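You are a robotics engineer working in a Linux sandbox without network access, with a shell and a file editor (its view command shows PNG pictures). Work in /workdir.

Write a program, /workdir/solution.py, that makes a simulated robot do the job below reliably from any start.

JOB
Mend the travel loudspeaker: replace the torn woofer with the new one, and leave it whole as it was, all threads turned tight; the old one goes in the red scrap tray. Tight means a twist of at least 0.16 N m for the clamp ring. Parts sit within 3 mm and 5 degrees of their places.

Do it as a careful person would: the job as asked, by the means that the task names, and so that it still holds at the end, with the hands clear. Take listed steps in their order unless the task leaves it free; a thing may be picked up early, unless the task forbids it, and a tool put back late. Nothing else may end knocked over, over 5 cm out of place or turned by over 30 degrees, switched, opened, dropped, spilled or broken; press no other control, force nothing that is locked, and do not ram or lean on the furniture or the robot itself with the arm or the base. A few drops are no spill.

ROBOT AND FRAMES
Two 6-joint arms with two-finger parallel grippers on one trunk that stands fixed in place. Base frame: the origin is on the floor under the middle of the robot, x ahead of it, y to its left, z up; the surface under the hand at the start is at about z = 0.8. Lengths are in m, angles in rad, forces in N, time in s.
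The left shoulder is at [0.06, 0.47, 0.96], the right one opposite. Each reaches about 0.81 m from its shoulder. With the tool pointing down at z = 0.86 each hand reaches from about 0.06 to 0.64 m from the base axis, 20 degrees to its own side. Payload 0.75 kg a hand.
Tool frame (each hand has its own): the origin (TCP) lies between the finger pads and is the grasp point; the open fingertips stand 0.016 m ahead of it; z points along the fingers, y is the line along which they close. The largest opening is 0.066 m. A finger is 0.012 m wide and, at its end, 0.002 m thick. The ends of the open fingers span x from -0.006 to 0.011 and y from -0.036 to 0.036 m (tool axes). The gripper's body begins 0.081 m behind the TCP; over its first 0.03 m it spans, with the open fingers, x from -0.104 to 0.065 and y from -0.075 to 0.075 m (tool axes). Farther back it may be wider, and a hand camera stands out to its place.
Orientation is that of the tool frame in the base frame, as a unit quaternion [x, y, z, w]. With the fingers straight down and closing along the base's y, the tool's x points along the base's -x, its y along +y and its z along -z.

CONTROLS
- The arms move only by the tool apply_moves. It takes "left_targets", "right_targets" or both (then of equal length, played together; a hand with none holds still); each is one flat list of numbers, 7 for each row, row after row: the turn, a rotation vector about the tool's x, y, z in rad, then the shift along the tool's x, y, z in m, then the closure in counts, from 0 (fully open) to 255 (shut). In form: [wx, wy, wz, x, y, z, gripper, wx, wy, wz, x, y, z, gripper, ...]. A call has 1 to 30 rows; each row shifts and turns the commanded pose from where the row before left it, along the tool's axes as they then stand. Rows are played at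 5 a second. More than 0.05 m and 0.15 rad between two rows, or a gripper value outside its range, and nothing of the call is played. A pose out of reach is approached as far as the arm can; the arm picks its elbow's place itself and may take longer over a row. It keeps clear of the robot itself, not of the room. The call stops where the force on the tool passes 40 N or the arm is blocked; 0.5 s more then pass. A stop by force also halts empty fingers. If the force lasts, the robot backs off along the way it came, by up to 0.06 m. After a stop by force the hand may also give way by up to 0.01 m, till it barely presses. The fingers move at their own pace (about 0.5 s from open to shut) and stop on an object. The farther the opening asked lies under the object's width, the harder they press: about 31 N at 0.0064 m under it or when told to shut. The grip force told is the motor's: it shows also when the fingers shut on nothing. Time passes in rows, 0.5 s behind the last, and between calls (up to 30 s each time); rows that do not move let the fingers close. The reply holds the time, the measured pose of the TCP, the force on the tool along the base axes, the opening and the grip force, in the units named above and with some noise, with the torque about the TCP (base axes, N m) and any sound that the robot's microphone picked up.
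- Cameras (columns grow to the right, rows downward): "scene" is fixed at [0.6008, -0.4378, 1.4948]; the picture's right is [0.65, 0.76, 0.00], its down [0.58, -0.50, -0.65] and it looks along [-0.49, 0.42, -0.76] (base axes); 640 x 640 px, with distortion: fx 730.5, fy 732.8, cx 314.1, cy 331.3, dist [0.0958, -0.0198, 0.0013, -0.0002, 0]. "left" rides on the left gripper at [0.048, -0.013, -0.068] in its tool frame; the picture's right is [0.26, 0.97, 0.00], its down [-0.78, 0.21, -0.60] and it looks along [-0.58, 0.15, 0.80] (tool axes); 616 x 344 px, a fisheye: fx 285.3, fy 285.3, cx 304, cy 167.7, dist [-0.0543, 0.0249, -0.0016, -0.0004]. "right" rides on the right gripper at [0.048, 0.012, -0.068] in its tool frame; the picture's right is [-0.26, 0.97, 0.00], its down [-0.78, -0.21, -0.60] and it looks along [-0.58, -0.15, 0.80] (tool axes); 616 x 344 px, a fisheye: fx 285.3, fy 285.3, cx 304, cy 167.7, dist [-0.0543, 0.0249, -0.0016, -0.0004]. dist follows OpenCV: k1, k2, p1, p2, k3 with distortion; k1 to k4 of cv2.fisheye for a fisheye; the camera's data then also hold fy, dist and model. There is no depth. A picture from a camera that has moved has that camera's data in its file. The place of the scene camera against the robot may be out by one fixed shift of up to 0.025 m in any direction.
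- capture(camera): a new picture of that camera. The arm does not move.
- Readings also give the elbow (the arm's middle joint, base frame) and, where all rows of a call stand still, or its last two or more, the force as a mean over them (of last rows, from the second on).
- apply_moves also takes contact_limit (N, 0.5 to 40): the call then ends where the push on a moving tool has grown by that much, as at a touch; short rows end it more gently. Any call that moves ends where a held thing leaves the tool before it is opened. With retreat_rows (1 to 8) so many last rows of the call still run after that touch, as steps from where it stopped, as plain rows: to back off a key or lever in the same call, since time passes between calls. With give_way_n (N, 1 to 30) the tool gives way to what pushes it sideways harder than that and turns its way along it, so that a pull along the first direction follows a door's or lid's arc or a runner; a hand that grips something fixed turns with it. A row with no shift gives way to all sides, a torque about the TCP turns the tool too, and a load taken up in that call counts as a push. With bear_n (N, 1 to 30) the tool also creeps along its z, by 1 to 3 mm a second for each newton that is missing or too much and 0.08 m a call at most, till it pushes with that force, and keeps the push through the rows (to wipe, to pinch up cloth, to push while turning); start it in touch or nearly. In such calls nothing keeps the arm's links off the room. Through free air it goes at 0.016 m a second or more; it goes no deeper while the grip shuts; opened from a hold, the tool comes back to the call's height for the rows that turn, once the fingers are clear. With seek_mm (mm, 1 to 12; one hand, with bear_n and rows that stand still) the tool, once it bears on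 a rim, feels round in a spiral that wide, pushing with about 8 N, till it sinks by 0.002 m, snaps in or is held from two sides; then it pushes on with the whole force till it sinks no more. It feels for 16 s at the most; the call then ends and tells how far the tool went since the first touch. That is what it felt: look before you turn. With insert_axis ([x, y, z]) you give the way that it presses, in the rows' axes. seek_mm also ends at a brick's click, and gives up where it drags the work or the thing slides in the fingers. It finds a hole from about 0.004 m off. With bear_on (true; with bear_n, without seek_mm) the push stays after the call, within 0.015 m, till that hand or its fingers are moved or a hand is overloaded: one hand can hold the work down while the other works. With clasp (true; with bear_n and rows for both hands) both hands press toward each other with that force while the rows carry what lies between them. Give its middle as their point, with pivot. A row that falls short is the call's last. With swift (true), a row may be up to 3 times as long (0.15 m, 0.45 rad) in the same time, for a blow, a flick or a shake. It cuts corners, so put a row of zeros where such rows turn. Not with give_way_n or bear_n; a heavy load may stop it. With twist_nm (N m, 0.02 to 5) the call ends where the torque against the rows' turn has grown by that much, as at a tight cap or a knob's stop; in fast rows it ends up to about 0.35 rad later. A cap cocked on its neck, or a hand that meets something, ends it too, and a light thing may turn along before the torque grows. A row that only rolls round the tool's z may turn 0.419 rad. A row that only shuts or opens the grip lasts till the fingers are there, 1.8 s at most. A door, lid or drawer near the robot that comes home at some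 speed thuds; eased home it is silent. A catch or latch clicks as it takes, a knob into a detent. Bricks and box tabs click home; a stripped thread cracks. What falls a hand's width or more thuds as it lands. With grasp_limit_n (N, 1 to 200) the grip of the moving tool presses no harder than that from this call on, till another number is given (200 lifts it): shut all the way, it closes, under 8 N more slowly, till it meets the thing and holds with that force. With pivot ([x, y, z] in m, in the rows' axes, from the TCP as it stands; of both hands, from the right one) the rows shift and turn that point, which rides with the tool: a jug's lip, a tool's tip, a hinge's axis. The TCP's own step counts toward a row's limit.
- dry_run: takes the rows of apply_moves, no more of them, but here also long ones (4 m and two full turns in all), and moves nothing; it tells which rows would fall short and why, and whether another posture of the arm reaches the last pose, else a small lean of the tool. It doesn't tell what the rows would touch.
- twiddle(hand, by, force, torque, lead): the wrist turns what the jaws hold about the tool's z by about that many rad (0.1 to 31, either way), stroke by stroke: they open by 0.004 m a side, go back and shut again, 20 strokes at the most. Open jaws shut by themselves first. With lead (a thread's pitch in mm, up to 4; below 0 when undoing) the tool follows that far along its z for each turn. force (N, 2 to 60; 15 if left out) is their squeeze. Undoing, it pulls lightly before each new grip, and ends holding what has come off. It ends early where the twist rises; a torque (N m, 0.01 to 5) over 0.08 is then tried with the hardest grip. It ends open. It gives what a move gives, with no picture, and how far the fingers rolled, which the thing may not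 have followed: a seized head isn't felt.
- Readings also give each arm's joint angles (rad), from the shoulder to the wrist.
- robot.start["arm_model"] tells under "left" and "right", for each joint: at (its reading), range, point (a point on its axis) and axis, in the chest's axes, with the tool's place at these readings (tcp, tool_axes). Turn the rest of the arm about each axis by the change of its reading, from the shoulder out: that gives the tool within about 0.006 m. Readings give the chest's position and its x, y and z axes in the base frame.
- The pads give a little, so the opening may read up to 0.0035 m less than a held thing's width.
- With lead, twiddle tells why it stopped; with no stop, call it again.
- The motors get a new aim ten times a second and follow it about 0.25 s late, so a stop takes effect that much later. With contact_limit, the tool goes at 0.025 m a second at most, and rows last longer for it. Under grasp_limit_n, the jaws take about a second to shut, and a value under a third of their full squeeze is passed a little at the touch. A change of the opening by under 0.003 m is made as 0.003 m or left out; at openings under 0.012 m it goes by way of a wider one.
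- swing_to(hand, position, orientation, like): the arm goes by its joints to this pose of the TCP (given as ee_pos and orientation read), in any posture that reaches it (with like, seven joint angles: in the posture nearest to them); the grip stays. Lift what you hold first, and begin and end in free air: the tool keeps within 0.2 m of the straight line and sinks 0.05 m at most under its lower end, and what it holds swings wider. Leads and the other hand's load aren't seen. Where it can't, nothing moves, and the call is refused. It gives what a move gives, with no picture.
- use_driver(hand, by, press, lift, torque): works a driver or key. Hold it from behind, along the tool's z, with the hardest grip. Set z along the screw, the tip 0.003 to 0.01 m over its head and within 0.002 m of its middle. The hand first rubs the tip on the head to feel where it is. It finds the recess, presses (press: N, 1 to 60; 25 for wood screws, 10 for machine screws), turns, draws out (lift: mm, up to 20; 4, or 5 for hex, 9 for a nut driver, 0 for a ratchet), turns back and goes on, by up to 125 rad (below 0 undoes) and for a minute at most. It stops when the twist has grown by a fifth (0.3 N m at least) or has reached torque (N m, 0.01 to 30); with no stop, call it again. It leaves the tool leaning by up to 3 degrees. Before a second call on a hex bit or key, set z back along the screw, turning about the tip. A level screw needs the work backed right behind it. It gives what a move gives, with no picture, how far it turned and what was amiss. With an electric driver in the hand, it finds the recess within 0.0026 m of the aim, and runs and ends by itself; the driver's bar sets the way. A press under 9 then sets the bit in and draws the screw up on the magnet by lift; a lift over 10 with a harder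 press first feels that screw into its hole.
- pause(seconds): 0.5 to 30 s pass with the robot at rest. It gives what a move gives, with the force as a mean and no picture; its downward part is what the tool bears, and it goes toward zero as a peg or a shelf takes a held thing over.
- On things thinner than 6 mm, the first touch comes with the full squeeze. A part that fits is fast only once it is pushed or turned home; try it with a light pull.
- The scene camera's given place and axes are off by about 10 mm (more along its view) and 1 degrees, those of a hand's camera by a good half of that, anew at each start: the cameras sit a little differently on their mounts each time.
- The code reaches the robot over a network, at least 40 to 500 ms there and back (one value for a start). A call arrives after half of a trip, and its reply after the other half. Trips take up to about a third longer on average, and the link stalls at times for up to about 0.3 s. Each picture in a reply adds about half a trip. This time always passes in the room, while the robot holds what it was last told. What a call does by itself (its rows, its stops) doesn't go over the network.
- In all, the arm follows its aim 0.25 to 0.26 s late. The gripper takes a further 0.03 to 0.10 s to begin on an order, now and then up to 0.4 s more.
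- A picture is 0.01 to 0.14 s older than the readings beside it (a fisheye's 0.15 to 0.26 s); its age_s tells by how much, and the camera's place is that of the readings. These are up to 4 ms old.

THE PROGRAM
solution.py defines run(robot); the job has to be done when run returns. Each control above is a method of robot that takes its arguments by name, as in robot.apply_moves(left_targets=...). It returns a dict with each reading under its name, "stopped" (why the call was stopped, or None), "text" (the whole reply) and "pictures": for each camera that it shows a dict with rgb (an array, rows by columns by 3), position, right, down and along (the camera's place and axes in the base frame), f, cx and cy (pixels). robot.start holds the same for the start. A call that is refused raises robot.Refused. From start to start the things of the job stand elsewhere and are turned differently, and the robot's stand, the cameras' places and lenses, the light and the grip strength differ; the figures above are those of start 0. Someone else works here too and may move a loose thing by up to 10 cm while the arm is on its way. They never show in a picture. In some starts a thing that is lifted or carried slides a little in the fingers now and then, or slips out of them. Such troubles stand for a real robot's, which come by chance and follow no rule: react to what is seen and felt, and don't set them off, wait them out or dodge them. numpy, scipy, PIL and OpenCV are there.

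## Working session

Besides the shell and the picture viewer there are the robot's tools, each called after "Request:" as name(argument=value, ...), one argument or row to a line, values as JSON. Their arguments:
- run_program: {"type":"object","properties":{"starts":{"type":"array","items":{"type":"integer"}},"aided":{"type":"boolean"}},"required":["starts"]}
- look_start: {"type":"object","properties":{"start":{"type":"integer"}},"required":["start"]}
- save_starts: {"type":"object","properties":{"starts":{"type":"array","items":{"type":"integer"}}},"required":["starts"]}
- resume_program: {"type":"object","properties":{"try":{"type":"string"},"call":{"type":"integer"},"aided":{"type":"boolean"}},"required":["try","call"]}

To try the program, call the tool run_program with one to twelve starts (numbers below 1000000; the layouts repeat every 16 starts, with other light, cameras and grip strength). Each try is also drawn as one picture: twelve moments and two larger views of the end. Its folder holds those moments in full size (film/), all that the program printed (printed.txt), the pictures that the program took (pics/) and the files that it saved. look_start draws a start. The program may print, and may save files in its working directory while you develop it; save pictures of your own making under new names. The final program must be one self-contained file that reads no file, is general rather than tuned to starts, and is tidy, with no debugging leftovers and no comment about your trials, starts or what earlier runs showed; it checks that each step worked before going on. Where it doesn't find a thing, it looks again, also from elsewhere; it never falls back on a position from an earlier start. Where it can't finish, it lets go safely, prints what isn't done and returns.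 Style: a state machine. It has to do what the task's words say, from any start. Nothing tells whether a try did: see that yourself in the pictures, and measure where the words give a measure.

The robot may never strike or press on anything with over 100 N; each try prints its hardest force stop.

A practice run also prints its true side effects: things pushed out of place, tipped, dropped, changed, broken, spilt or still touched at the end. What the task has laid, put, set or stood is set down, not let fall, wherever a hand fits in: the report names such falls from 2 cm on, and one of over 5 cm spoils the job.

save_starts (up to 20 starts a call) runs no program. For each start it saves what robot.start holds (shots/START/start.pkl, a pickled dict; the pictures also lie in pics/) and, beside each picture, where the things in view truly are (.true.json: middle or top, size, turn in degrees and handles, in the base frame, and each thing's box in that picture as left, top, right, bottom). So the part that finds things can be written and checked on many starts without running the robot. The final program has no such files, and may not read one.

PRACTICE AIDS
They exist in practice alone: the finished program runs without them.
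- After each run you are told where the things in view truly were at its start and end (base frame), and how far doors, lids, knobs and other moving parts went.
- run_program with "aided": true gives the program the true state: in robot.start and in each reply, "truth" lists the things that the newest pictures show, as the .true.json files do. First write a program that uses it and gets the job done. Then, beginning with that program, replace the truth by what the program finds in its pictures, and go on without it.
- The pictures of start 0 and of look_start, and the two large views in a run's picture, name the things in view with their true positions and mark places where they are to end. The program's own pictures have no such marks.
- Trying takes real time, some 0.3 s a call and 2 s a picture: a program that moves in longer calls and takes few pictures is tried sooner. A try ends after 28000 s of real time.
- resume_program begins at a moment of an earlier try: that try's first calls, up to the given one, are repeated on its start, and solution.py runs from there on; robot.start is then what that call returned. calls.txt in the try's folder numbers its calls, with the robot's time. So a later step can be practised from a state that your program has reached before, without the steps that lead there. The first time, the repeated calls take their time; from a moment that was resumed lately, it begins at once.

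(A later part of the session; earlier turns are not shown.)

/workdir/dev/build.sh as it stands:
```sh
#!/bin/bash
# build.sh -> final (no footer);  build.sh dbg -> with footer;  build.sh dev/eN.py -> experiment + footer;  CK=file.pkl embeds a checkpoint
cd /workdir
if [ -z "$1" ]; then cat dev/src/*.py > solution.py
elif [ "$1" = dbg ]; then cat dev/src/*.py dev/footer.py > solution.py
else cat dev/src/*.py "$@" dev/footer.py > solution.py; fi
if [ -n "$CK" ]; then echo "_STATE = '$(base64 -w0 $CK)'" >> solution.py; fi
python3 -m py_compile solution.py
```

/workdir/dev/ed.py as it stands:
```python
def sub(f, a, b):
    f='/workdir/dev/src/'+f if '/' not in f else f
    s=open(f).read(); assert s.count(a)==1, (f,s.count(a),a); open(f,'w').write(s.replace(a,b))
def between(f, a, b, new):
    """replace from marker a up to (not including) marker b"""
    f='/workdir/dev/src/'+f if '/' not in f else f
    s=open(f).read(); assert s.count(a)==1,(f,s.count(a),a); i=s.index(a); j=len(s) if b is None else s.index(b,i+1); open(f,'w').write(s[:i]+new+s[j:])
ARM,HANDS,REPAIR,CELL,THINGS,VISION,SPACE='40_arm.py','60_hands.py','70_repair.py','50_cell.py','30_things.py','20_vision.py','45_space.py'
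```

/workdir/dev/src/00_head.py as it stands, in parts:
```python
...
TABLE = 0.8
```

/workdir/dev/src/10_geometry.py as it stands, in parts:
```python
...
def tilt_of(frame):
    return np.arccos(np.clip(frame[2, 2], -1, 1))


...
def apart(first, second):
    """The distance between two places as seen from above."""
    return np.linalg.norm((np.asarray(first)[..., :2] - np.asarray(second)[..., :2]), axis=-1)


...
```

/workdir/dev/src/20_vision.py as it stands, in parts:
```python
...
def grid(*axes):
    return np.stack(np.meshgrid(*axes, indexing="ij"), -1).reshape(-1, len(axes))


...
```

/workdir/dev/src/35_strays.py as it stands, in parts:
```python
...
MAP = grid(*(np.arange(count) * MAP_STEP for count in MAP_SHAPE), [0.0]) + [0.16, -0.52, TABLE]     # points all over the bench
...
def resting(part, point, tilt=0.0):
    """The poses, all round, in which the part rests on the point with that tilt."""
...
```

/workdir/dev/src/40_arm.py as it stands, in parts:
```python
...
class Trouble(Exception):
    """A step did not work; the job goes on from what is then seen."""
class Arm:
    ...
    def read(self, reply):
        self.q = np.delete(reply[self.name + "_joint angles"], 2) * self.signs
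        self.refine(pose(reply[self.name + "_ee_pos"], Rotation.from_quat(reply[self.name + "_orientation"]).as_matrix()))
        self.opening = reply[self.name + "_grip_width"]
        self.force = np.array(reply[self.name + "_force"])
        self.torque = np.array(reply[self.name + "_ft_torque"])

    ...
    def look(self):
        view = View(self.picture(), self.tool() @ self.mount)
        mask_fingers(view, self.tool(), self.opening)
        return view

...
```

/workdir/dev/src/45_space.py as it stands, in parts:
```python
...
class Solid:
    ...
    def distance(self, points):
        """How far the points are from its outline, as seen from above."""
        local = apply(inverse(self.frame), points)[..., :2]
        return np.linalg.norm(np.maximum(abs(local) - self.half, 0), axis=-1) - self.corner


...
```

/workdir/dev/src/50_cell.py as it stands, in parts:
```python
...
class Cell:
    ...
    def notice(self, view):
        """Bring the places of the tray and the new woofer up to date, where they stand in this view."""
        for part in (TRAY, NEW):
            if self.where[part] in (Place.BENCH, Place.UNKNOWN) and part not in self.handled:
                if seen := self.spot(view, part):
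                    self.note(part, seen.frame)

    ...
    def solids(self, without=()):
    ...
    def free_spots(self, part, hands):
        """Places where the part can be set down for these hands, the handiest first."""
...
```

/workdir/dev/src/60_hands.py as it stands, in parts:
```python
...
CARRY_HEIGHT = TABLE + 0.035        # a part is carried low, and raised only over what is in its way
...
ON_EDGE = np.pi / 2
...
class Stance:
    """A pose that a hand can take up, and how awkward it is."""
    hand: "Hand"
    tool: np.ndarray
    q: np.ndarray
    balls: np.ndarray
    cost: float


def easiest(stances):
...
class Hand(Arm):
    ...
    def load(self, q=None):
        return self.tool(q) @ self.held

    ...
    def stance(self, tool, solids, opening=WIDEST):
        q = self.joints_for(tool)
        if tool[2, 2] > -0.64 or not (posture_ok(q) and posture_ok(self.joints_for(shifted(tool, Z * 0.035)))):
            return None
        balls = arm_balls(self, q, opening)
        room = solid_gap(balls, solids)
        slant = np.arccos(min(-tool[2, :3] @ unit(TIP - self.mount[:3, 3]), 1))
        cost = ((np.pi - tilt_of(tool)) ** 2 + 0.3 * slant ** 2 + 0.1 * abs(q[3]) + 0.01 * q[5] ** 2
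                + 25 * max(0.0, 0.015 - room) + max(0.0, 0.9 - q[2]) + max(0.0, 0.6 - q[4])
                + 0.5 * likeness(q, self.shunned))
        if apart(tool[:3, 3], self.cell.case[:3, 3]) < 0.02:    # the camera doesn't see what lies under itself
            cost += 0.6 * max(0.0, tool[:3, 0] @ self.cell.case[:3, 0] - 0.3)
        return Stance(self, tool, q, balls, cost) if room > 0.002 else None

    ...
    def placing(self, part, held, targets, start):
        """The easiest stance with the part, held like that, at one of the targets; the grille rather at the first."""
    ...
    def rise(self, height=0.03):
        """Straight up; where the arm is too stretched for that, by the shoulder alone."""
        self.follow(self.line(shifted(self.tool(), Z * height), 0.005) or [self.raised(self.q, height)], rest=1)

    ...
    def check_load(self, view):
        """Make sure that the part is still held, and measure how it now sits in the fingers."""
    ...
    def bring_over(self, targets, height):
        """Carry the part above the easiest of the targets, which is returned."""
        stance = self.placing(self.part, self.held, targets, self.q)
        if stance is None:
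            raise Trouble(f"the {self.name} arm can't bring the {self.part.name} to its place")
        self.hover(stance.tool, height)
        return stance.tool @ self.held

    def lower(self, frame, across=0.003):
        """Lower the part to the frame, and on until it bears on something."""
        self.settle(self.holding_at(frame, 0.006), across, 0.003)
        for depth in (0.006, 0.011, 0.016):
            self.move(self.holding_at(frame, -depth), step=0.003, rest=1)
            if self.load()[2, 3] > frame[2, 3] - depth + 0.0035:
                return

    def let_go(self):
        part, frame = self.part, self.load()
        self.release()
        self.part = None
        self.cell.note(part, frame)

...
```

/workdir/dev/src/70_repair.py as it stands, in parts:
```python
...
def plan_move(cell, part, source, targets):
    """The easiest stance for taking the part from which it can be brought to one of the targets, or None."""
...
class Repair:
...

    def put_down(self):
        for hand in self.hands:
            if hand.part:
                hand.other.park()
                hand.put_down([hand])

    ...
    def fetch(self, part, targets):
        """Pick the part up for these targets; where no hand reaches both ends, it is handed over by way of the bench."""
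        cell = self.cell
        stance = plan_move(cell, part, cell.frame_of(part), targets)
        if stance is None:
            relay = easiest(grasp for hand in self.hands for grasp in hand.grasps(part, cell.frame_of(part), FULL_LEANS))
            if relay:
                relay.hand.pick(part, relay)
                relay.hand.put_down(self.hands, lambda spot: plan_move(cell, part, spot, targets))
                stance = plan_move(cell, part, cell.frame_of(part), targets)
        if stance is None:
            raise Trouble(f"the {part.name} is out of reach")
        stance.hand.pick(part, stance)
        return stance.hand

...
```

View /tmp/m.png

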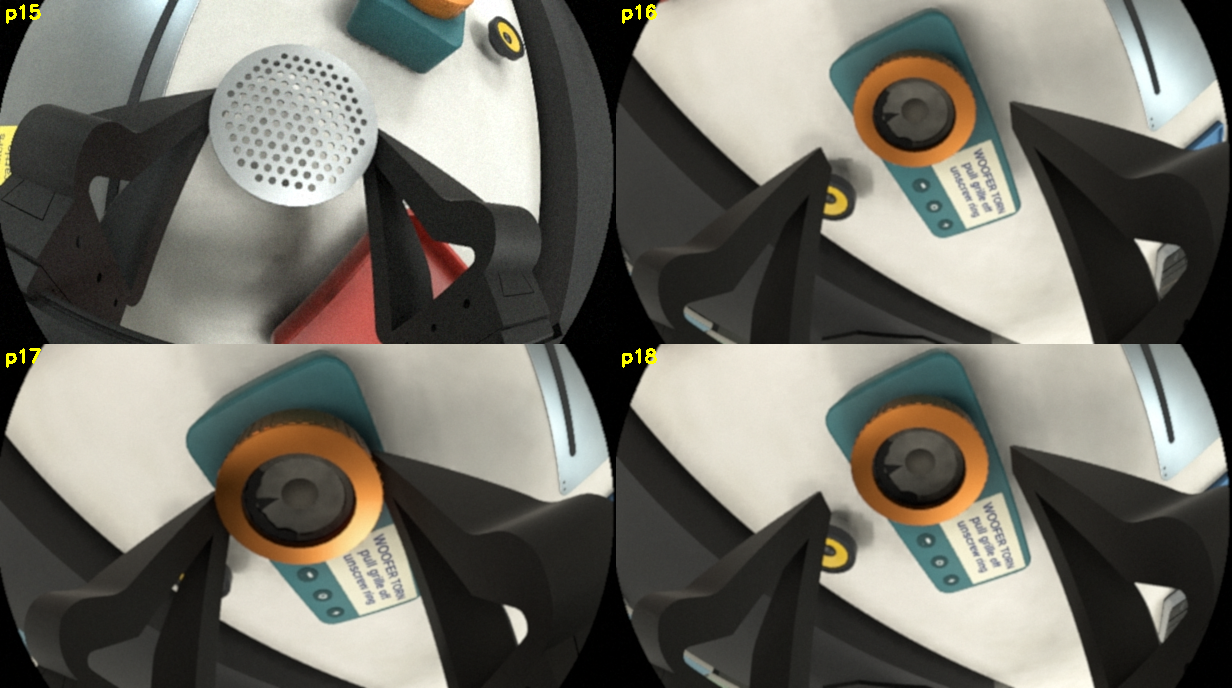

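```bash
cd /workdir; cat > /tmp/p8.py <<'EOF'
exec(open('/workdir/dev/ed.py').read())
sub(HANDS,'''    balls: np.ndarray
    cost: float
''','''    balls: np.ndarray
    room: float
    cost: float
''')
sub(HANDS,"Stance(self, tool, q, balls, cost)","Stance(self, tool, q, balls, room, cost)")
between(HANDS,'    def put_down(self',None,'''    def choose_spot(self, hands, suits):
        """A bare spot for the held part and its poses there: upright if it can be, else on its edge, else as it is."""
        for tilt, room in grid([0.0, ON_EDGE, tilt_of(self.load())], [0.012, 0.0]):
            for spot in islice(self.cell.free_spots(self.part, hands), 8 if room else 60):
                targets = resting(self.part, spot, tilt)
                stance = self.placing(self.part, self.held, targets, self.q)
                if stance and stance.room > room and suits(targets[0]):
                    return spot, targets
        raise Trouble(f"there is no room to set the {self.part.name} down")

    def put_down(self, hands, suits=lambda frame: True):
        """Set the held part down where it is handy for these hands."""
        cell = self.cell
        spot, targets = self.choose_spot(hands, suits)
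        target = self.bring_over(targets, CARRY_HEIGHT - TABLE)
        view = self.look()
        self.check_load(view)
        cell.notice(view)
        if min(solid.distance(spot) for solid in cell.solids()) < self.part.radius + 0.008:
            raise Trouble(f"the spot for the {self.part.name} is taken")
        bare, cell.bare = cell.bare, cell.bare & (apart(MAP, spot) > 0.015)     # if this fails, it isn't tried again
        self.lower(target)
        cell.bare = bare
        self.let_go()
        self.rise()
''')
sub(REPAIR,"lambda spot: plan_move(cell, part, spot, targets)","lambda frame: plan_move(cell, part, frame, targets)")
EOF
python3 /tmp/p8.py; dev/build.sh dbg; cat > dev/sum.sh <<'EOF'
#!/bin/bash
# sum.sh RUN : states (short), prints and sounds of each start
for d in /workdir/runs/$1*; do echo "== $(basename $d): $(grep -E '=====|PRINT|heard|Traceback|Error' $d/dbg.txt | sed -E "s/^\[([0-9]+) p[0-9]+ t[0-9]+\] /\1 /; s/===== ([A-Z_]+).*/\1/; s/ +>> [a-z_]+ \['heard: /(/; s/'\]/)/; s/PRINT /!/" | cut -c1-110 | tr '\n' ' ')"; done
EOF
chmod +x dev/sum.sh
```

```text
(no output)
```

Request:
run_program(
  starts=[20,21,22,23,24,25,26,27,28,18],
  aided=true,
)

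```text
start 20: the program ran to its end; ended at 686 s after 426 calls; force stops 0; side effects: none; picture: runs/068_start20/film.png
truly, at the start (base frame, m): travel loudspeaker middle [0.527, 0.093, 0.824], turned -115.0 degrees; new woofer middle [0.39, -0.08, 0.812], turned -119.0 degrees; clamp ring middle [0.54, 0.121, 0.851], turned -115.0 degrees; round grille middle [0.54, 0.121, 0.852], turned -115.0 degrees; torn woofer middle [0.54, 0.121, 0.843], turned -115.0 degrees; red scrap tray top [0.44, 0.24, 0.804], turned -87.0 degrees; scrap tray middle [0.44, 0.24, 0.812], turned -87.0 degrees; index card middle [0.69, 0.265, 0.801], turned 0.0 degrees
truly, at the end (base frame, m): travel loudspeaker middle [0.527, 0.09, 0.824], turned -114.0 degrees; new woofer middle [0.54, 0.118, 0.843], turned -87.0 degrees; clamp ring middle [0.539, 0.119, 0.851], turned -40.0 degrees; round grille middle [0.539, 0.119, 0.852], turned -113.0 degrees; torn woofer middle [0.442, 0.237, 0.816], turned -96.0 degrees; red scrap tray top [0.441, 0.239, 0.804], turned -87.0 degrees; scrap tray middle [0.441, 0.239, 0.812], turned -87.0 degrees
truly, parts that move: glue drying box power key slides from 0 (shut) to 2 (open) mm: -0 at the start, -0 to -0 on the way, -0 at the end
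The loudspeaker is mended.

start 21: the program ran to its end; ended at 645 s after 375 calls; force stops 0; side effects: none; picture: runs/068_start21/film.png
truly, at the start (base frame, m): travel loudspeaker middle [0.327, -0.013, 0.824], turned -65.0 degrees; new woofer middle [0.236, -0.193, 0.812], turned -7.0 degrees; clamp ring middle [0.314, 0.015, 0.851], turned -65.0 degrees; round grille middle [0.314, 0.015, 0.852], turned -65.0 degrees; torn woofer middle [0.314, 0.015, 0.843], turned -65.0 degrees; red scrap tray top [0.29, 0.19, 0.804], turned -87.0 degrees; scrap tray middle [0.29, 0.19, 0.812], turned -87.0 degrees; index card middle [0.54, 0.215, 0.801], turned 0.0 degrees; screw tray middle [0.55, -0.355, 0.804], turned -90.0 degrees; bottom cover middle [0.601, -0.05, 0.802], turned -88.0 degrees; fault note middle [0.61, 0.07, 0.802], turned -82.0 degrees
truly, at the end (base frame, m): travel loudspeaker middle [0.324, -0.007, 0.824], turned -65.0 degrees; new woofer middle [0.311, 0.021, 0.843], turned -5.0 degrees; clamp ring middle [0.311, 0.021, 0.851], turned -36.0 degrees; round grille middle [0.311, 0.021, 0.852], turned -64.0 degrees; torn woofer middle [0.292, 0.189, 0.816], turned -30.0 degrees; red scrap tray top [0.29, 0.19, 0.804], turned -87.0 degrees; screw tray middle [0.55, -0.355, 0.804], turned -90.0 degrees; battery link middle [0.574, -0.389, 0.804], turned -82.0 degrees; scrap tray middle [0.29, 0.19, 0.812], turned -87.0 degrees; laptop middle [0.613, -0.65, 0.813], turned -90.0 degrees; laptop lid middle [0.611, -0.65, 0.802], turned to -0.0 degrees (shut 0.0, open 125.0); right-channel speaker middle [0.652, -0.342, 0.805], turned -90.0 degrees; index card middle [0.54, 0.215, 0.801], turned 0.0 degrees; left-channel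 speaker middle [0.634, -0.703, 0.825], turned -59.0 degrees
truly, parts that move: laptop lid turns from 0 (shut) to 125 (open) degrees: -0 at the start, -0 to -0 on the way, -0 at the end; glue drying box power key slides from 0 (shut) to 2 (open) mm: -0 at the start, -0 to -0 on the way, -0 at the end
The loudspeaker is mended.

start 22: the program ran to its end; ended at 499 s after 305 calls; force stops 1, the hardest at 142 N; side effects: ts woofer on the floor; picture: runs/068_start22/film.png
truly, at the start (base frame, m): travel loudspeaker middle [0.36, -0.161, 0.824], turned -75.0 degrees; new woofer middle [0.262, -0.065, 0.812], turned 167.0 degrees; clamp ring middle [0.352, -0.132, 0.851], turned -75.0 degrees; round grille middle [0.352, -0.132, 0.852], turned -75.0 degrees; torn woofer middle [0.352, -0.132, 0.843], turned -75.0 degrees; red scrap tray top [0.326, 0.034, 0.804], turned 96.0 degrees; scrap tray middle [0.326, 0.034, 0.812], turned 96.0 degrees; screw tray middle [0.55, -0.355, 0.804], turned -90.0 degrees; battery link middle [0.574, -0.389, 0.804], turned -82.0 degrees; bottom cover middle [0.601, -0.05, 0.802], turned -88.0 degrees; right-channel speaker middle [0.652, -0.342, 0.805], turned -90.0 degrees; fault note middle [0.61, 0.07, 0.802], turned -82.0 degrees; index card middle [0.54, 0.215, 0.801], turned 0.0 degrees; rubber stamp middle [0.645, 0.185, 0.833], turned -90.0 degrees; port board middle [0.682, -0.492, 0.817], turned -90.0 degrees; five point driver middle [0.775, -0.331, 0.872], turned -90.0 degrees
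truly, at the end (base frame, m): travel loudspeaker middle [-1.543, -0.465, 0.766], turned 46.0 degrees; new woofer middle [0.162, 0.673, 0.017], turned 94.0 degrees; clamp ring middle [-1.564, -0.486, 0.798], turned 52.0 degrees; round grille middle [0.398, -0.055, 0.81], turned -90.0 degrees; torn woofer middle [0.327, 0.036, 0.816], turned -120.0 degrees; red scrap tray top [0.326, 0.035, 0.804], turned 96.0 degrees; screw tray middle [0.55, -0.355, 0.804], turned -90.0 degrees; battery link middle [0.574, -0.389, 0.804], turned -82.0 degrees; laptop middle [0.613, -0.65, 0.813], turned -90.0 degrees; laptop lid middle [0.611, -0.65, 0.802], turned to -0.0 degrees (shut 0.0, open 125.0); port board middle [0.682, -0.492, 0.817], turned -90.0 degrees; right-channel speaker middle [0.652, -0.342, 0.805], turned -90.0 degrees; index card middle [0.54, 0.215, 0.801], turned 0.0 degrees; left-channel speaker middle [0.634, -0.703, 0.825], turned -59.0 degrees
truly, parts that move: laptop lid turns from 0 (shut) to 125 (open) degrees: -0 at the start, -0 to -0 on the way, -0 at the end
set the clamp ring on its thread: the right arm was stopped in row 1 (right hand): the force on the tool passed its limit at 142 N (the readings are from after the stop)
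unscrew the clamp ring: the loudspeaker is not where it was
unscrew the clamp ring: the loudspeaker is not where it was
unscrew the clamp ring: the loudspeaker is not where it was
unscrew the clamp ring: the loudspeaker is not where it was
unscrew the clamp ring: the loudspeaker is not where it was
Not done: unscrew the clamp ring; set the clamp ring on its thread; turn the clamp ring tight; set the grille on; press the grille home; slide the speaker back; check the work.

start 23: the program ran to its end; ended at 716 s after 398 calls; force stops 0; side effects: none; picture: runs/068_start23/film.png
truly, at the start (base frame, m): travel loudspeaker middle [0.281, -0.079, 0.824], turned -51.0 degrees; new woofer middle [0.247, -0.197, 0.812], turned 12.0 degrees; clamp ring middle [0.261, -0.055, 0.851], turned -51.0 degrees; round grille middle [0.261, -0.055, 0.852], turned -51.0 degrees; torn woofer middle [0.261, -0.055, 0.843], turned -51.0 degrees; red scrap tray top [0.29, 0.14, 0.804], turned -87.0 degrees; scrap tray middle [0.29, 0.14, 0.812], turned -87.0 degrees; index card middle [0.54, 0.165, 0.801], turned 0.0 degrees; fault note middle [0.61, 0.02, 0.802], turned -82.0 degrees; rubber stamp middle [0.645, 0.135, 0.833], turned -90.0 degrees; bottom cover middle [0.601, -0.1, 0.802], turned -88.0 degrees; ink pad middle [0.7, 0.195, 0.805], turned -90.0 degrees
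truly, at the end (base frame, m): travel loudspeaker middle [0.282, -0.08, 0.824], turned -51.0 degrees; new woofer middle [0.262, -0.055, 0.843], turned 82.0 degrees; clamp ring middle [0.263, -0.055, 0.851], turned -39.0 degrees; round grille middle [0.263, -0.055, 0.852], turned -52.0 degrees; torn woofer middle [0.291, 0.135, 0.816], turned -119.0 degrees; red scrap tray top [0.29, 0.14, 0.804], turned -87.0 degrees; screw tray middle [0.55, -0.405, 0.804], turned -90.0 degrees; battery link middle [0.574, -0.439, 0.804], turned -82.0 degrees; right-channel speaker middle [0.652, -0.392, 0.805], turned -90.0 degrees; laptop middle [0.613, -0.7, 0.813], turned -90.0 degrees; scrap tray middle [0.29, 0.14, 0.812], turned -87.0 degrees; port board middle [0.682, -0.542, 0.817], turned -90.0 degrees; laptop lid middle [0.611, -0.7, 0.802], turned to -0.0 degrees (shut 0.0, open 125.0); index card middle [0.54, 0.165, 0.801], turned 0.0 degrees
truly, parts that move: laptop lid turns from 0 (shut) to 125 (open) degrees: -0 at the start, -0 to -0 on the way, -0 at the end; glue drying box power key slides from 0 (shut) to 2 (open) mm: -0 at the start, -0 to -0 on the way, -0 at the end
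put the new woofer in: the new woofer stands elsewhere than planned for
put the new woofer in: the new woofer stands elsewhere than planned for
check the work: the torn woofer is not where it was
The loudspeaker is mended.

start 24: the program ran to its end; ended at 615 s after 390 calls; force stops 0; side effects: none; picture: runs/068_start24/film.png
truly, at the start (base frame, m): travel loudspeaker middle [0.359, -0.045, 0.824], turned -19.0 degrees; new woofer middle [0.354, -0.183, 0.812], turned 61.0 degrees; clamp ring middle [0.33, -0.035, 0.851], turned -19.0 degrees; round grille middle [0.33, -0.035, 0.852], turned -19.0 degrees; torn woofer middle [0.33, -0.035, 0.843], turned -19.0 degrees; red scrap tray top [0.29, 0.19, 0.804], turned -87.0 degrees; scrap tray middle [0.29, 0.19, 0.812], turned -87.0 degrees; index card middle [0.54, 0.215, 0.801], turned 0.0 degrees; fault note middle [0.61, 0.07, 0.802], turned -82.0 degrees; screw tray middle [0.55, -0.355, 0.804], turned -90.0 degrees; bottom cover middle [0.601, -0.05, 0.802], turned -88.0 degrees; rubber stamp middle [0.645, 0.185, 0.833], turned -90.0 degrees; battery link middle [0.574, -0.389, 0.804], turned -82.0 degrees; right-channel speaker middle [0.652, -0.342, 0.805], turned -90.0 degrees; ink pad middle [0.7, 0.245, 0.805], turned -90.0 degrees
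truly, at the end (base frame, m): travel loudspeaker middle [0.356, -0.048, 0.824], turned -17.0 degrees; new woofer middle [0.327, -0.038, 0.843], turned 73.0 degrees; clamp ring middle [0.327, -0.039, 0.851], turned 83.0 degrees; round grille middle [0.327, -0.039, 0.852], turned -18.0 degrees; torn woofer middle [0.292, 0.189, 0.816], turned -120.0 degrees; red scrap tray top [0.29, 0.19, 0.804], turned -87.0 degrees; screw tray middle [0.55, -0.355, 0.804], turned -90.0 degrees; scrap tray middle [0.29, 0.19, 0.812], turned -87.0 degrees; laptop middle [0.613, -0.65, 0.813], turned -90.0 degrees; index card middle [0.54, 0.215, 0.801], turned 0.0 degrees; right-channel speaker middle [0.652, -0.342, 0.805], turned -90.0 degrees; laptop lid middle [0.611, -0.65, 0.802], turned to -0.0 degrees (shut 0.0, open 125.0); port board middle [0.682, -0.492, 0.817], turned -90.0 degrees; left-channel speaker middle [0.634, -0.703, 0.825], turned -59.0 degrees
truly, parts that move: laptop lid turns from 0 (shut) to 125 (open) degrees: -0 at the start, -0 to -0 on the way, -0 at the end; glue drying box power key slides from 0 (shut) to 2 (open) mm: -0 at the start, -0 to -0 on the way, -0 at the end
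check the work: the torn woofer is not where it was
The loudspeaker is mended.

start 25: the program ran to its end; ended at 953 s after 486 calls; force stops 0; side effects: none; picture: runs/068_start25/film.png
truly, at the start (base frame, m): travel loudspeaker middle [0.503, 0.066, 0.824], turned -94.0 degrees; new woofer middle [0.41, -0.143, 0.812], turned 23.0 degrees; clamp ring middle [0.505, 0.097, 0.851], turned -94.0 degrees; round grille middle [0.505, 0.097, 0.852], turned -94.0 degrees; torn woofer middle [0.505, 0.097, 0.843], turned -94.0 degrees; red scrap tray top [0.39, 0.19, 0.804], turned -87.0 degrees; scrap tray middle [0.39, 0.19, 0.812], turned -87.0 degrees; bottom cover middle [0.701, -0.05, 0.802], turned -88.0 degrees; fault note middle [0.71, 0.07, 0.802], turned -82.0 degrees
truly, at the end (base frame, m): travel loudspeaker middle [0.489, 0.074, 0.824], turned -101.0 degrees; new woofer middle [0.495, 0.104, 0.843], turned 35.0 degrees; clamp ring middle [0.495, 0.104, 0.851], turned 174.0 degrees; round grille middle [0.495, 0.104, 0.852], turned -99.0 degrees; torn woofer middle [0.391, 0.188, 0.816], turned -65.0 degrees; red scrap tray top [0.391, 0.19, 0.804], turned -87.0 degrees; scrap tray middle [0.391, 0.19, 0.812], turned -87.0 degrees; screw tray middle [0.65, -0.355, 0.804], turned -90.0 degrees; battery link middle [0.674, -0.389, 0.804], turned -82.0 degrees
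truly, parts that move: glue drying box power key slides from 0 (shut) to 2 (open) mm: -0 at the start, -0 to -0 on the way, -0 at the end
put the new woofer in: the new woofer is not where it was
set the grille on: the loudspeaker is not where it was
The loudspeaker is mended.

start 26: the program ran to its end; ended at 609 s after 369 calls; force stops 0; side effects: none; picture: runs/068_start26/film.png
truly, at the start (base frame, m): travel loudspeaker middle [0.297, -0.164, 0.824], turned -97.0 degrees; new woofer middle [0.456, -0.228, 0.812], turned 34.0 degrees; clamp ring middle [0.3, -0.133, 0.851], turned -97.0 degrees; round grille middle [0.3, -0.133, 0.852], turned -97.0 degrees; torn woofer middle [0.3, -0.133, 0.843], turned -97.0 degrees; red scrap tray top [0.427, -0.083, 0.804], turned 130.0 degrees; scrap tray middle [0.427, -0.083, 0.812], turned 130.0 degrees
truly, at the end (base frame, m): travel loudspeaker middle [0.302, -0.166, 0.824], turned -99.0 degrees; new woofer middle [0.307, -0.136, 0.843], turned -3.0 degrees; clamp ring middle [0.307, -0.136, 0.851], turned -121.0 degrees; round grille middle [0.307, -0.136, 0.852], turned -97.0 degrees; torn woofer middle [0.429, -0.082, 0.816], turned -89.0 degrees; red scrap tray top [0.427, -0.083, 0.804], turned 130.0 degrees; screw tray middle [0.6, -0.505, 0.804], turned -90.0 degrees; battery link middle [0.624, -0.539, 0.804], turned -82.0 degrees; right-channel speaker middle [0.702, -0.492, 0.805], turned -90.0 degrees
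truly, parts that move: glue drying box power key slides from 0 (shut) to 2 (open) mm: -0 at the start, -0 to -0 on the way, -0 at the end
The loudspeaker is mended.

start 27: the program ran to its end; ended at 617 s after 378 calls; force stops 0; side effects: none; picture: runs/068_start27/film.png
truly, at the start (base frame, m): travel loudspeaker middle [0.324, 0.084, 0.824], turned -91.0 degrees; new woofer middle [0.441, 0.09, 0.812], turned 146.0 degrees; clamp ring middle [0.324, 0.115, 0.851], turned -91.0 degrees; round grille middle [0.324, 0.115, 0.852], turned -91.0 degrees; torn woofer middle [0.324, 0.115, 0.843], turned -91.0 degrees; red scrap tray top [0.34, 0.24, 0.804], turned -87.0 degrees; scrap tray middle [0.34, 0.24, 0.812], turned -87.0 degrees; index card middle [0.59, 0.265, 0.801], turned 0.0 degrees; rubber stamp middle [0.695, 0.235, 0.833], turned -90.0 degrees; fault note middle [0.66, 0.12, 0.802], turned -82.0 degrees
truly, at the end (base frame, m): travel loudspeaker middle [0.324, 0.087, 0.824], turned -89.0 degrees; new woofer middle [0.324, 0.118, 0.843], turned 134.0 degrees; clamp ring middle [0.324, 0.118, 0.851], turned 15.0 degrees; round grille middle [0.324, 0.118, 0.852], turned -84.0 degrees; torn woofer middle [0.341, 0.24, 0.816], turned -60.0 degrees; red scrap tray top [0.34, 0.24, 0.804], turned -87.0 degrees; scrap tray middle [0.34, 0.24, 0.812], turned -87.0 degrees; screw tray middle [0.6, -0.305, 0.804], turned -90.0 degrees; laptop middle [0.663, -0.6, 0.813], turned -90.0 degrees; battery link middle [0.624, -0.339, 0.804], turned -82.0 degrees; index card middle [0.59, 0.265, 0.801], turned 0.0 degrees; board screw middle [0.614, -0.278, 0.805], turned -50.0 degrees; laptop lid middle [0.661, -0.6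, 0.802], turned to -0.0 degrees (shut 0.0, open 125.0); board screw middle [0.63, -0.282, 0.805], turned 30.0 degrees; left-channel speaker middle [0.684, -0.653, 0.825], turned -59.0 degrees
truly, parts that move: laptop lid turns from 0 (shut) to 125 (open) degrees: -0 at the start, -0 to -0 on the way, -0 at the end; glue drying box power key slides from 0 (shut) to 2 (open) mm: -0 at the start, -0 to -0 on the way, -0 at the end
The loudspeaker is mended.

start 28: the program ran to its end; ended at 660 s after 374 calls; force stops 0; side effects: none; picture: runs/068_start28/film.png
truly, at the start (base frame, m): travel loudspeaker middle [0.349, -0.016, 0.824], turned -83.0 degrees; new woofer middle [0.248, 0.019, 0.812], turned 157.0 degrees; clamp ring middle [0.345, 0.015, 0.851], turned -83.0 degrees; round grille middle [0.345, 0.015, 0.852], turned -83.0 degrees; torn woofer middle [0.345, 0.015, 0.843], turned -83.0 degrees; red scrap tray top [0.34, 0.14, 0.804], turned -87.0 degrees; scrap tray middle [0.34, 0.14, 0.812], turned -87.0 degrees; index card middle [0.59, 0.165, 0.801], turned 0.0 degrees; bottom cover middle [0.651, -0.1, 0.802], turned -88.0 degrees; rubber stamp middle [0.695, 0.135, 0.833], turned -90.0 degrees; fault note middle [0.66, 0.02, 0.802], turned -82.0 degrees
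truly, at the end (base frame, m): travel loudspeaker middle [0.351, -0.015, 0.824], turned -78.0 degrees; new woofer middle [0.345, 0.015, 0.843], turned 174.0 degrees; clamp ring middle [0.345, 0.015, 0.851], turned 14.0 degrees; round grille middle [0.345, 0.015, 0.852], turned -78.0 degrees; torn woofer middle [0.343, 0.138, 0.816], turned -60.0 degrees; red scrap tray top [0.341, 0.139, 0.804], turned -87.0 degrees; screw tray middle [0.6, -0.405, 0.804], turned -90.0 degrees; battery link middle [0.624, -0.439, 0.804], turned -82.0 degrees; scrap tray middle [0.341, 0.139, 0.812], turned -87.0 degrees; right-channel speaker middle [0.702, -0.392, 0.805], turned -90.0 degrees; laptop middle [0.663, -0.7, 0.813], turned -90.0 degrees
truly, parts that move: glue drying box power key slides from 0 (shut) to 2 (open) mm: -0 at the start, -0 to -0 on the way, -0 at the end
The loudspeaker is mended.

start 18: the program ran to its end; ended at 702 s after 440 calls; force stops 0; side effects: none; picture: runs/068_start18/film.png
truly, at the start (base frame, m): travel loudspeaker middle [0.403, -0.09, 0.824], turned -89.0 degrees; new woofer middle [0.324, -0.035, 0.812], turned -145.0 degrees; clamp ring middle [0.403, -0.059, 0.851], turned -89.0 degrees; round grille middle [0.403, -0.059, 0.852], turned -89.0 degrees; torn woofer middle [0.403, -0.059, 0.843], turned -89.0 degrees; red scrap tray top [0.32, 0.127, 0.804], turned 135.0 degrees; scrap tray middle [0.32, 0.127, 0.812], turned 135.0 degrees; index card middle [0.59, 0.215, 0.801], turned 0.0 degrees; screw tray middle [0.6, -0.355, 0.804], turned -90.0 degrees; battery link middle [0.624, -0.389, 0.804], turned -82.0 degrees; fault note middle [0.66, 0.07, 0.802], turned -82.0 degrees; bottom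 cover middle [0.651, -0.05, 0.802], turned -88.0 degrees; rubber stamp middle [0.695, 0.185, 0.833], turned -90.0 degrees; right-channel speaker middle [0.702, -0.342, 0.805], turned -90.0 degrees
truly, at the end (base frame, m): travel loudspeaker middle [0.374, -0.07, 0.824], turned -155.0 degrees; new woofer middle [0.402, -0.057, 0.843], turned 113.0 degrees; clamp ring middle [0.402, -0.057, 0.851], turned -23.0 degrees; round grille middle [0.402, -0.057, 0.852], turned -160.0 degrees; torn woofer middle [0.322, 0.126, 0.816], turned 30.0 degrees; red scrap tray top [0.322, 0.125, 0.804], turned 135.0 degrees; screw tray middle [0.6, -0.355, 0.804], turned -90.0 degrees; battery link middle [0.624, -0.389, 0.804], turned -82.0 degrees; laptop middle [0.663, -0.65, 0.813], turned -90.0 degrees; scrap tray middle [0.322, 0.125, 0.812], turned 135.0 degrees; index card middle [0.59, 0.215, 0.801], turned 0.0 degrees; laptop lid middle [0.661, -0.65, 0.802], turned to -0.0 degrees (shut 0.0, open 125.0); right-channel speaker middle [0.702, -0.342, 0.805], turned -90.0 degrees; port board middle [0.732, -0.492, 0.817], turned -90.0 degrees
truly, parts that move: laptop lid turns from 0 (shut) to 125 (open) degrees: -0 at the start, -0 to -0 on the way, -0 at the end; glue drying box power key slides from 0 (shut) to 2 (open) mm: -0 at the start, -0 to -0 on the way, -0 at the end
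The loudspeaker is mended.
```

```bash
cd /workdir; dev/sum.sh 068_start22; dev/sum.sh 068_start18; n=$(grep "142 N" runs/068_start22/dbg.txt | head -1 | sed -E 's/^\[([0-9]+) .*/\1/'); python3 dev/calls.py 068_start22 $((n-16)) $((n)) right | sed -E 's/\| grill[^|]*//; s/\| torn[^|]*//' | cut -c1-150; grep -E "settle|learn" runs/068_start22/dbg.txt | awk -v n=$n -F'[[ ]' '$2>n-18 && $2<=n' | sed 's/  */ /g' | cut -c1-130
```

```text
== 068_start22: 2 SEARCH 3 CALIBRATE 18 PULL_GRILLE 43(pop) 58 UNSCREW 142 SCRAP 165 INSERT 205 SEAT_RING 236(thud, thud', 'stopped in row 1 (right hand): the force on the tool passed its limit at 142 N (the readings 236 !set the clamp ring on its thread: the right arm was stopped in row 1 (right hand): the force on the tool  237(thud, thud) 238(thud) 240 UNSCREW 242 !unscrew the clamp ring: the loudspeaker is not where it was 246 SEARCH 248 UNSCREW 250 !unscrew the clamp ring: the loudspeaker is not where it was 254 SEARCH 262 UNSCREW 264 !unscrew the clamp ring: the loudspeaker is not where it was 268 SEARCH 276 UNSCREW 278 !unscrew the clamp ring: the loudspeaker is not where it was 282 SEARCH 290 UNSCREW 292 !unscrew the clamp ring: the loudspeaker is not where it was 296 SEARCH 305 !Not done: unscrew the clamp ring; set the clamp ring on its thread; turn the clamp ring tight; set the gr 305 END 
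== 068_start18: 2 SEARCH 3 CALIBRATE 17 PULL_GRILLE 39(pop) 55 UNSCREW 142 SCRAP 172 INSERT 207 SEAT_RING 239 SLIDE 256 TIGHTEN 359 FIT_GRILLE 405 PRESS_GRILLE 416(snap) 419 SLIDE_BACK 436 CHECK 440 !The loudspeaker is mended. 440 END 
220 swing r n0 t377 p[ 354.7 -131.8 895.1] q5 0.55 F[-4 -4 0] Tz0.01 w49.2
221 apply r n4 t378 p[ 355.9 -131.3 887.6] q5 0.55 F[0 0 1] Tz0.03 w49.2
222 apply r n2 t379 p[ 355.1 -131.4 889.5] q5 0.54 F[-2 -2 -1] Tz0.00 w49.2
223 apply r n2 t380 p[ 355.3 -131.3 889.7] q5 0.54 F[-3 -2 -2] Tz-0.01 w49.2
224 look r louds [ 360 -162 824] y-74 t0 | ring [ 352 -132 877] y-62 t1 | new [ 352 -132 843] y128 t0
225 swing r n0 t382 p[ 355.5 -131.1 889.9] q5 0.54 F[0 0 0] Tz0.01 w49.2
226 apply r n2 t383 p[ 356.2 -130.4 889.5] q5 0.54 F[3 2 2] Tz0.03 w49.2
227 apply r n2 t384 p[ 355.4 -131.1 888.8] q5 0.54 F[2 2 1] Tz0.01 w49.2
228 apply r n2 t385 p[ 355.3 -131.1 888.7] q5 0.54 F[0 0 0] Tz0.01 w49.2
229 swing r n0 t385 p[ 355.3 -131.2 888.8] q5 0.54 F[0 1 0] Tz0.02 w49.2
230 apply r n5 t387 p[ 355.8 -130.3 878.4] q5 0.54 F[1 0 0] Tz0.00 w49.2
231 apply r n2 t388 p[ 355.3 -130.7 878.3] q5 0.54 F[ 0 0 -1] Tz-0.01 w49.2
232 apply r n2 t389 p[ 355.3 -130.7 878.3] q5 0.54 F[0 1 0] Tz0.00 w49.2
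233 apply r n2 t390 p[ 354.6 -131.3 877.3] q5 0.54 F[3 2 0] Tz0.01 w49.2
234 apply r n2 t391 p[ 354.5 -131.3 877.3] q5 0.54 F[0 0 0] Tz-0.04 w49.2
235 apply r n1 t392 p[ 354.1 -130.8 877.3] q5 0.54 F[ 1 2 -1] Tz0.03 w66.0 {'grasp_limit_n': 200}
236 apply r n4 t393 p[ 280.6 -114.5 943.3] q5 0.35 F[-2 0 -2] Tz-0.09 w66.0 stopped in row 1 (right hand): the force on the tool passed thud, thud
[219 p39 t375] learn right 126 0.98 miss [-0.1 -0.2 -0.1 0.1 -0.1 0.1] rest [-0.1 -0.1 -0. 0.1 -0.1 0. ] case [ 354.8 -134.4] -74.
[223 p39 t380] settle right 4 [ 0.7 0. 0.8 -0.1 0.2 -0.1]
[224 p40 t380] learn right 130 1.0 miss [ 0.1 0.1 -0.4 0. -0.4 0.1] rest [ 0.1 0. -0.2 0. -0.4 0.1] case [ 354.7 -134.4] -74.6 err
[228 p40 t385] settle right 4 [ 0.9 0.1 0.2 0.1 -0.2 -0.1]
[234 p40 t391] settle right 6 [ 0. -0.1 -0.2 -0.1 0. -0.1]
```

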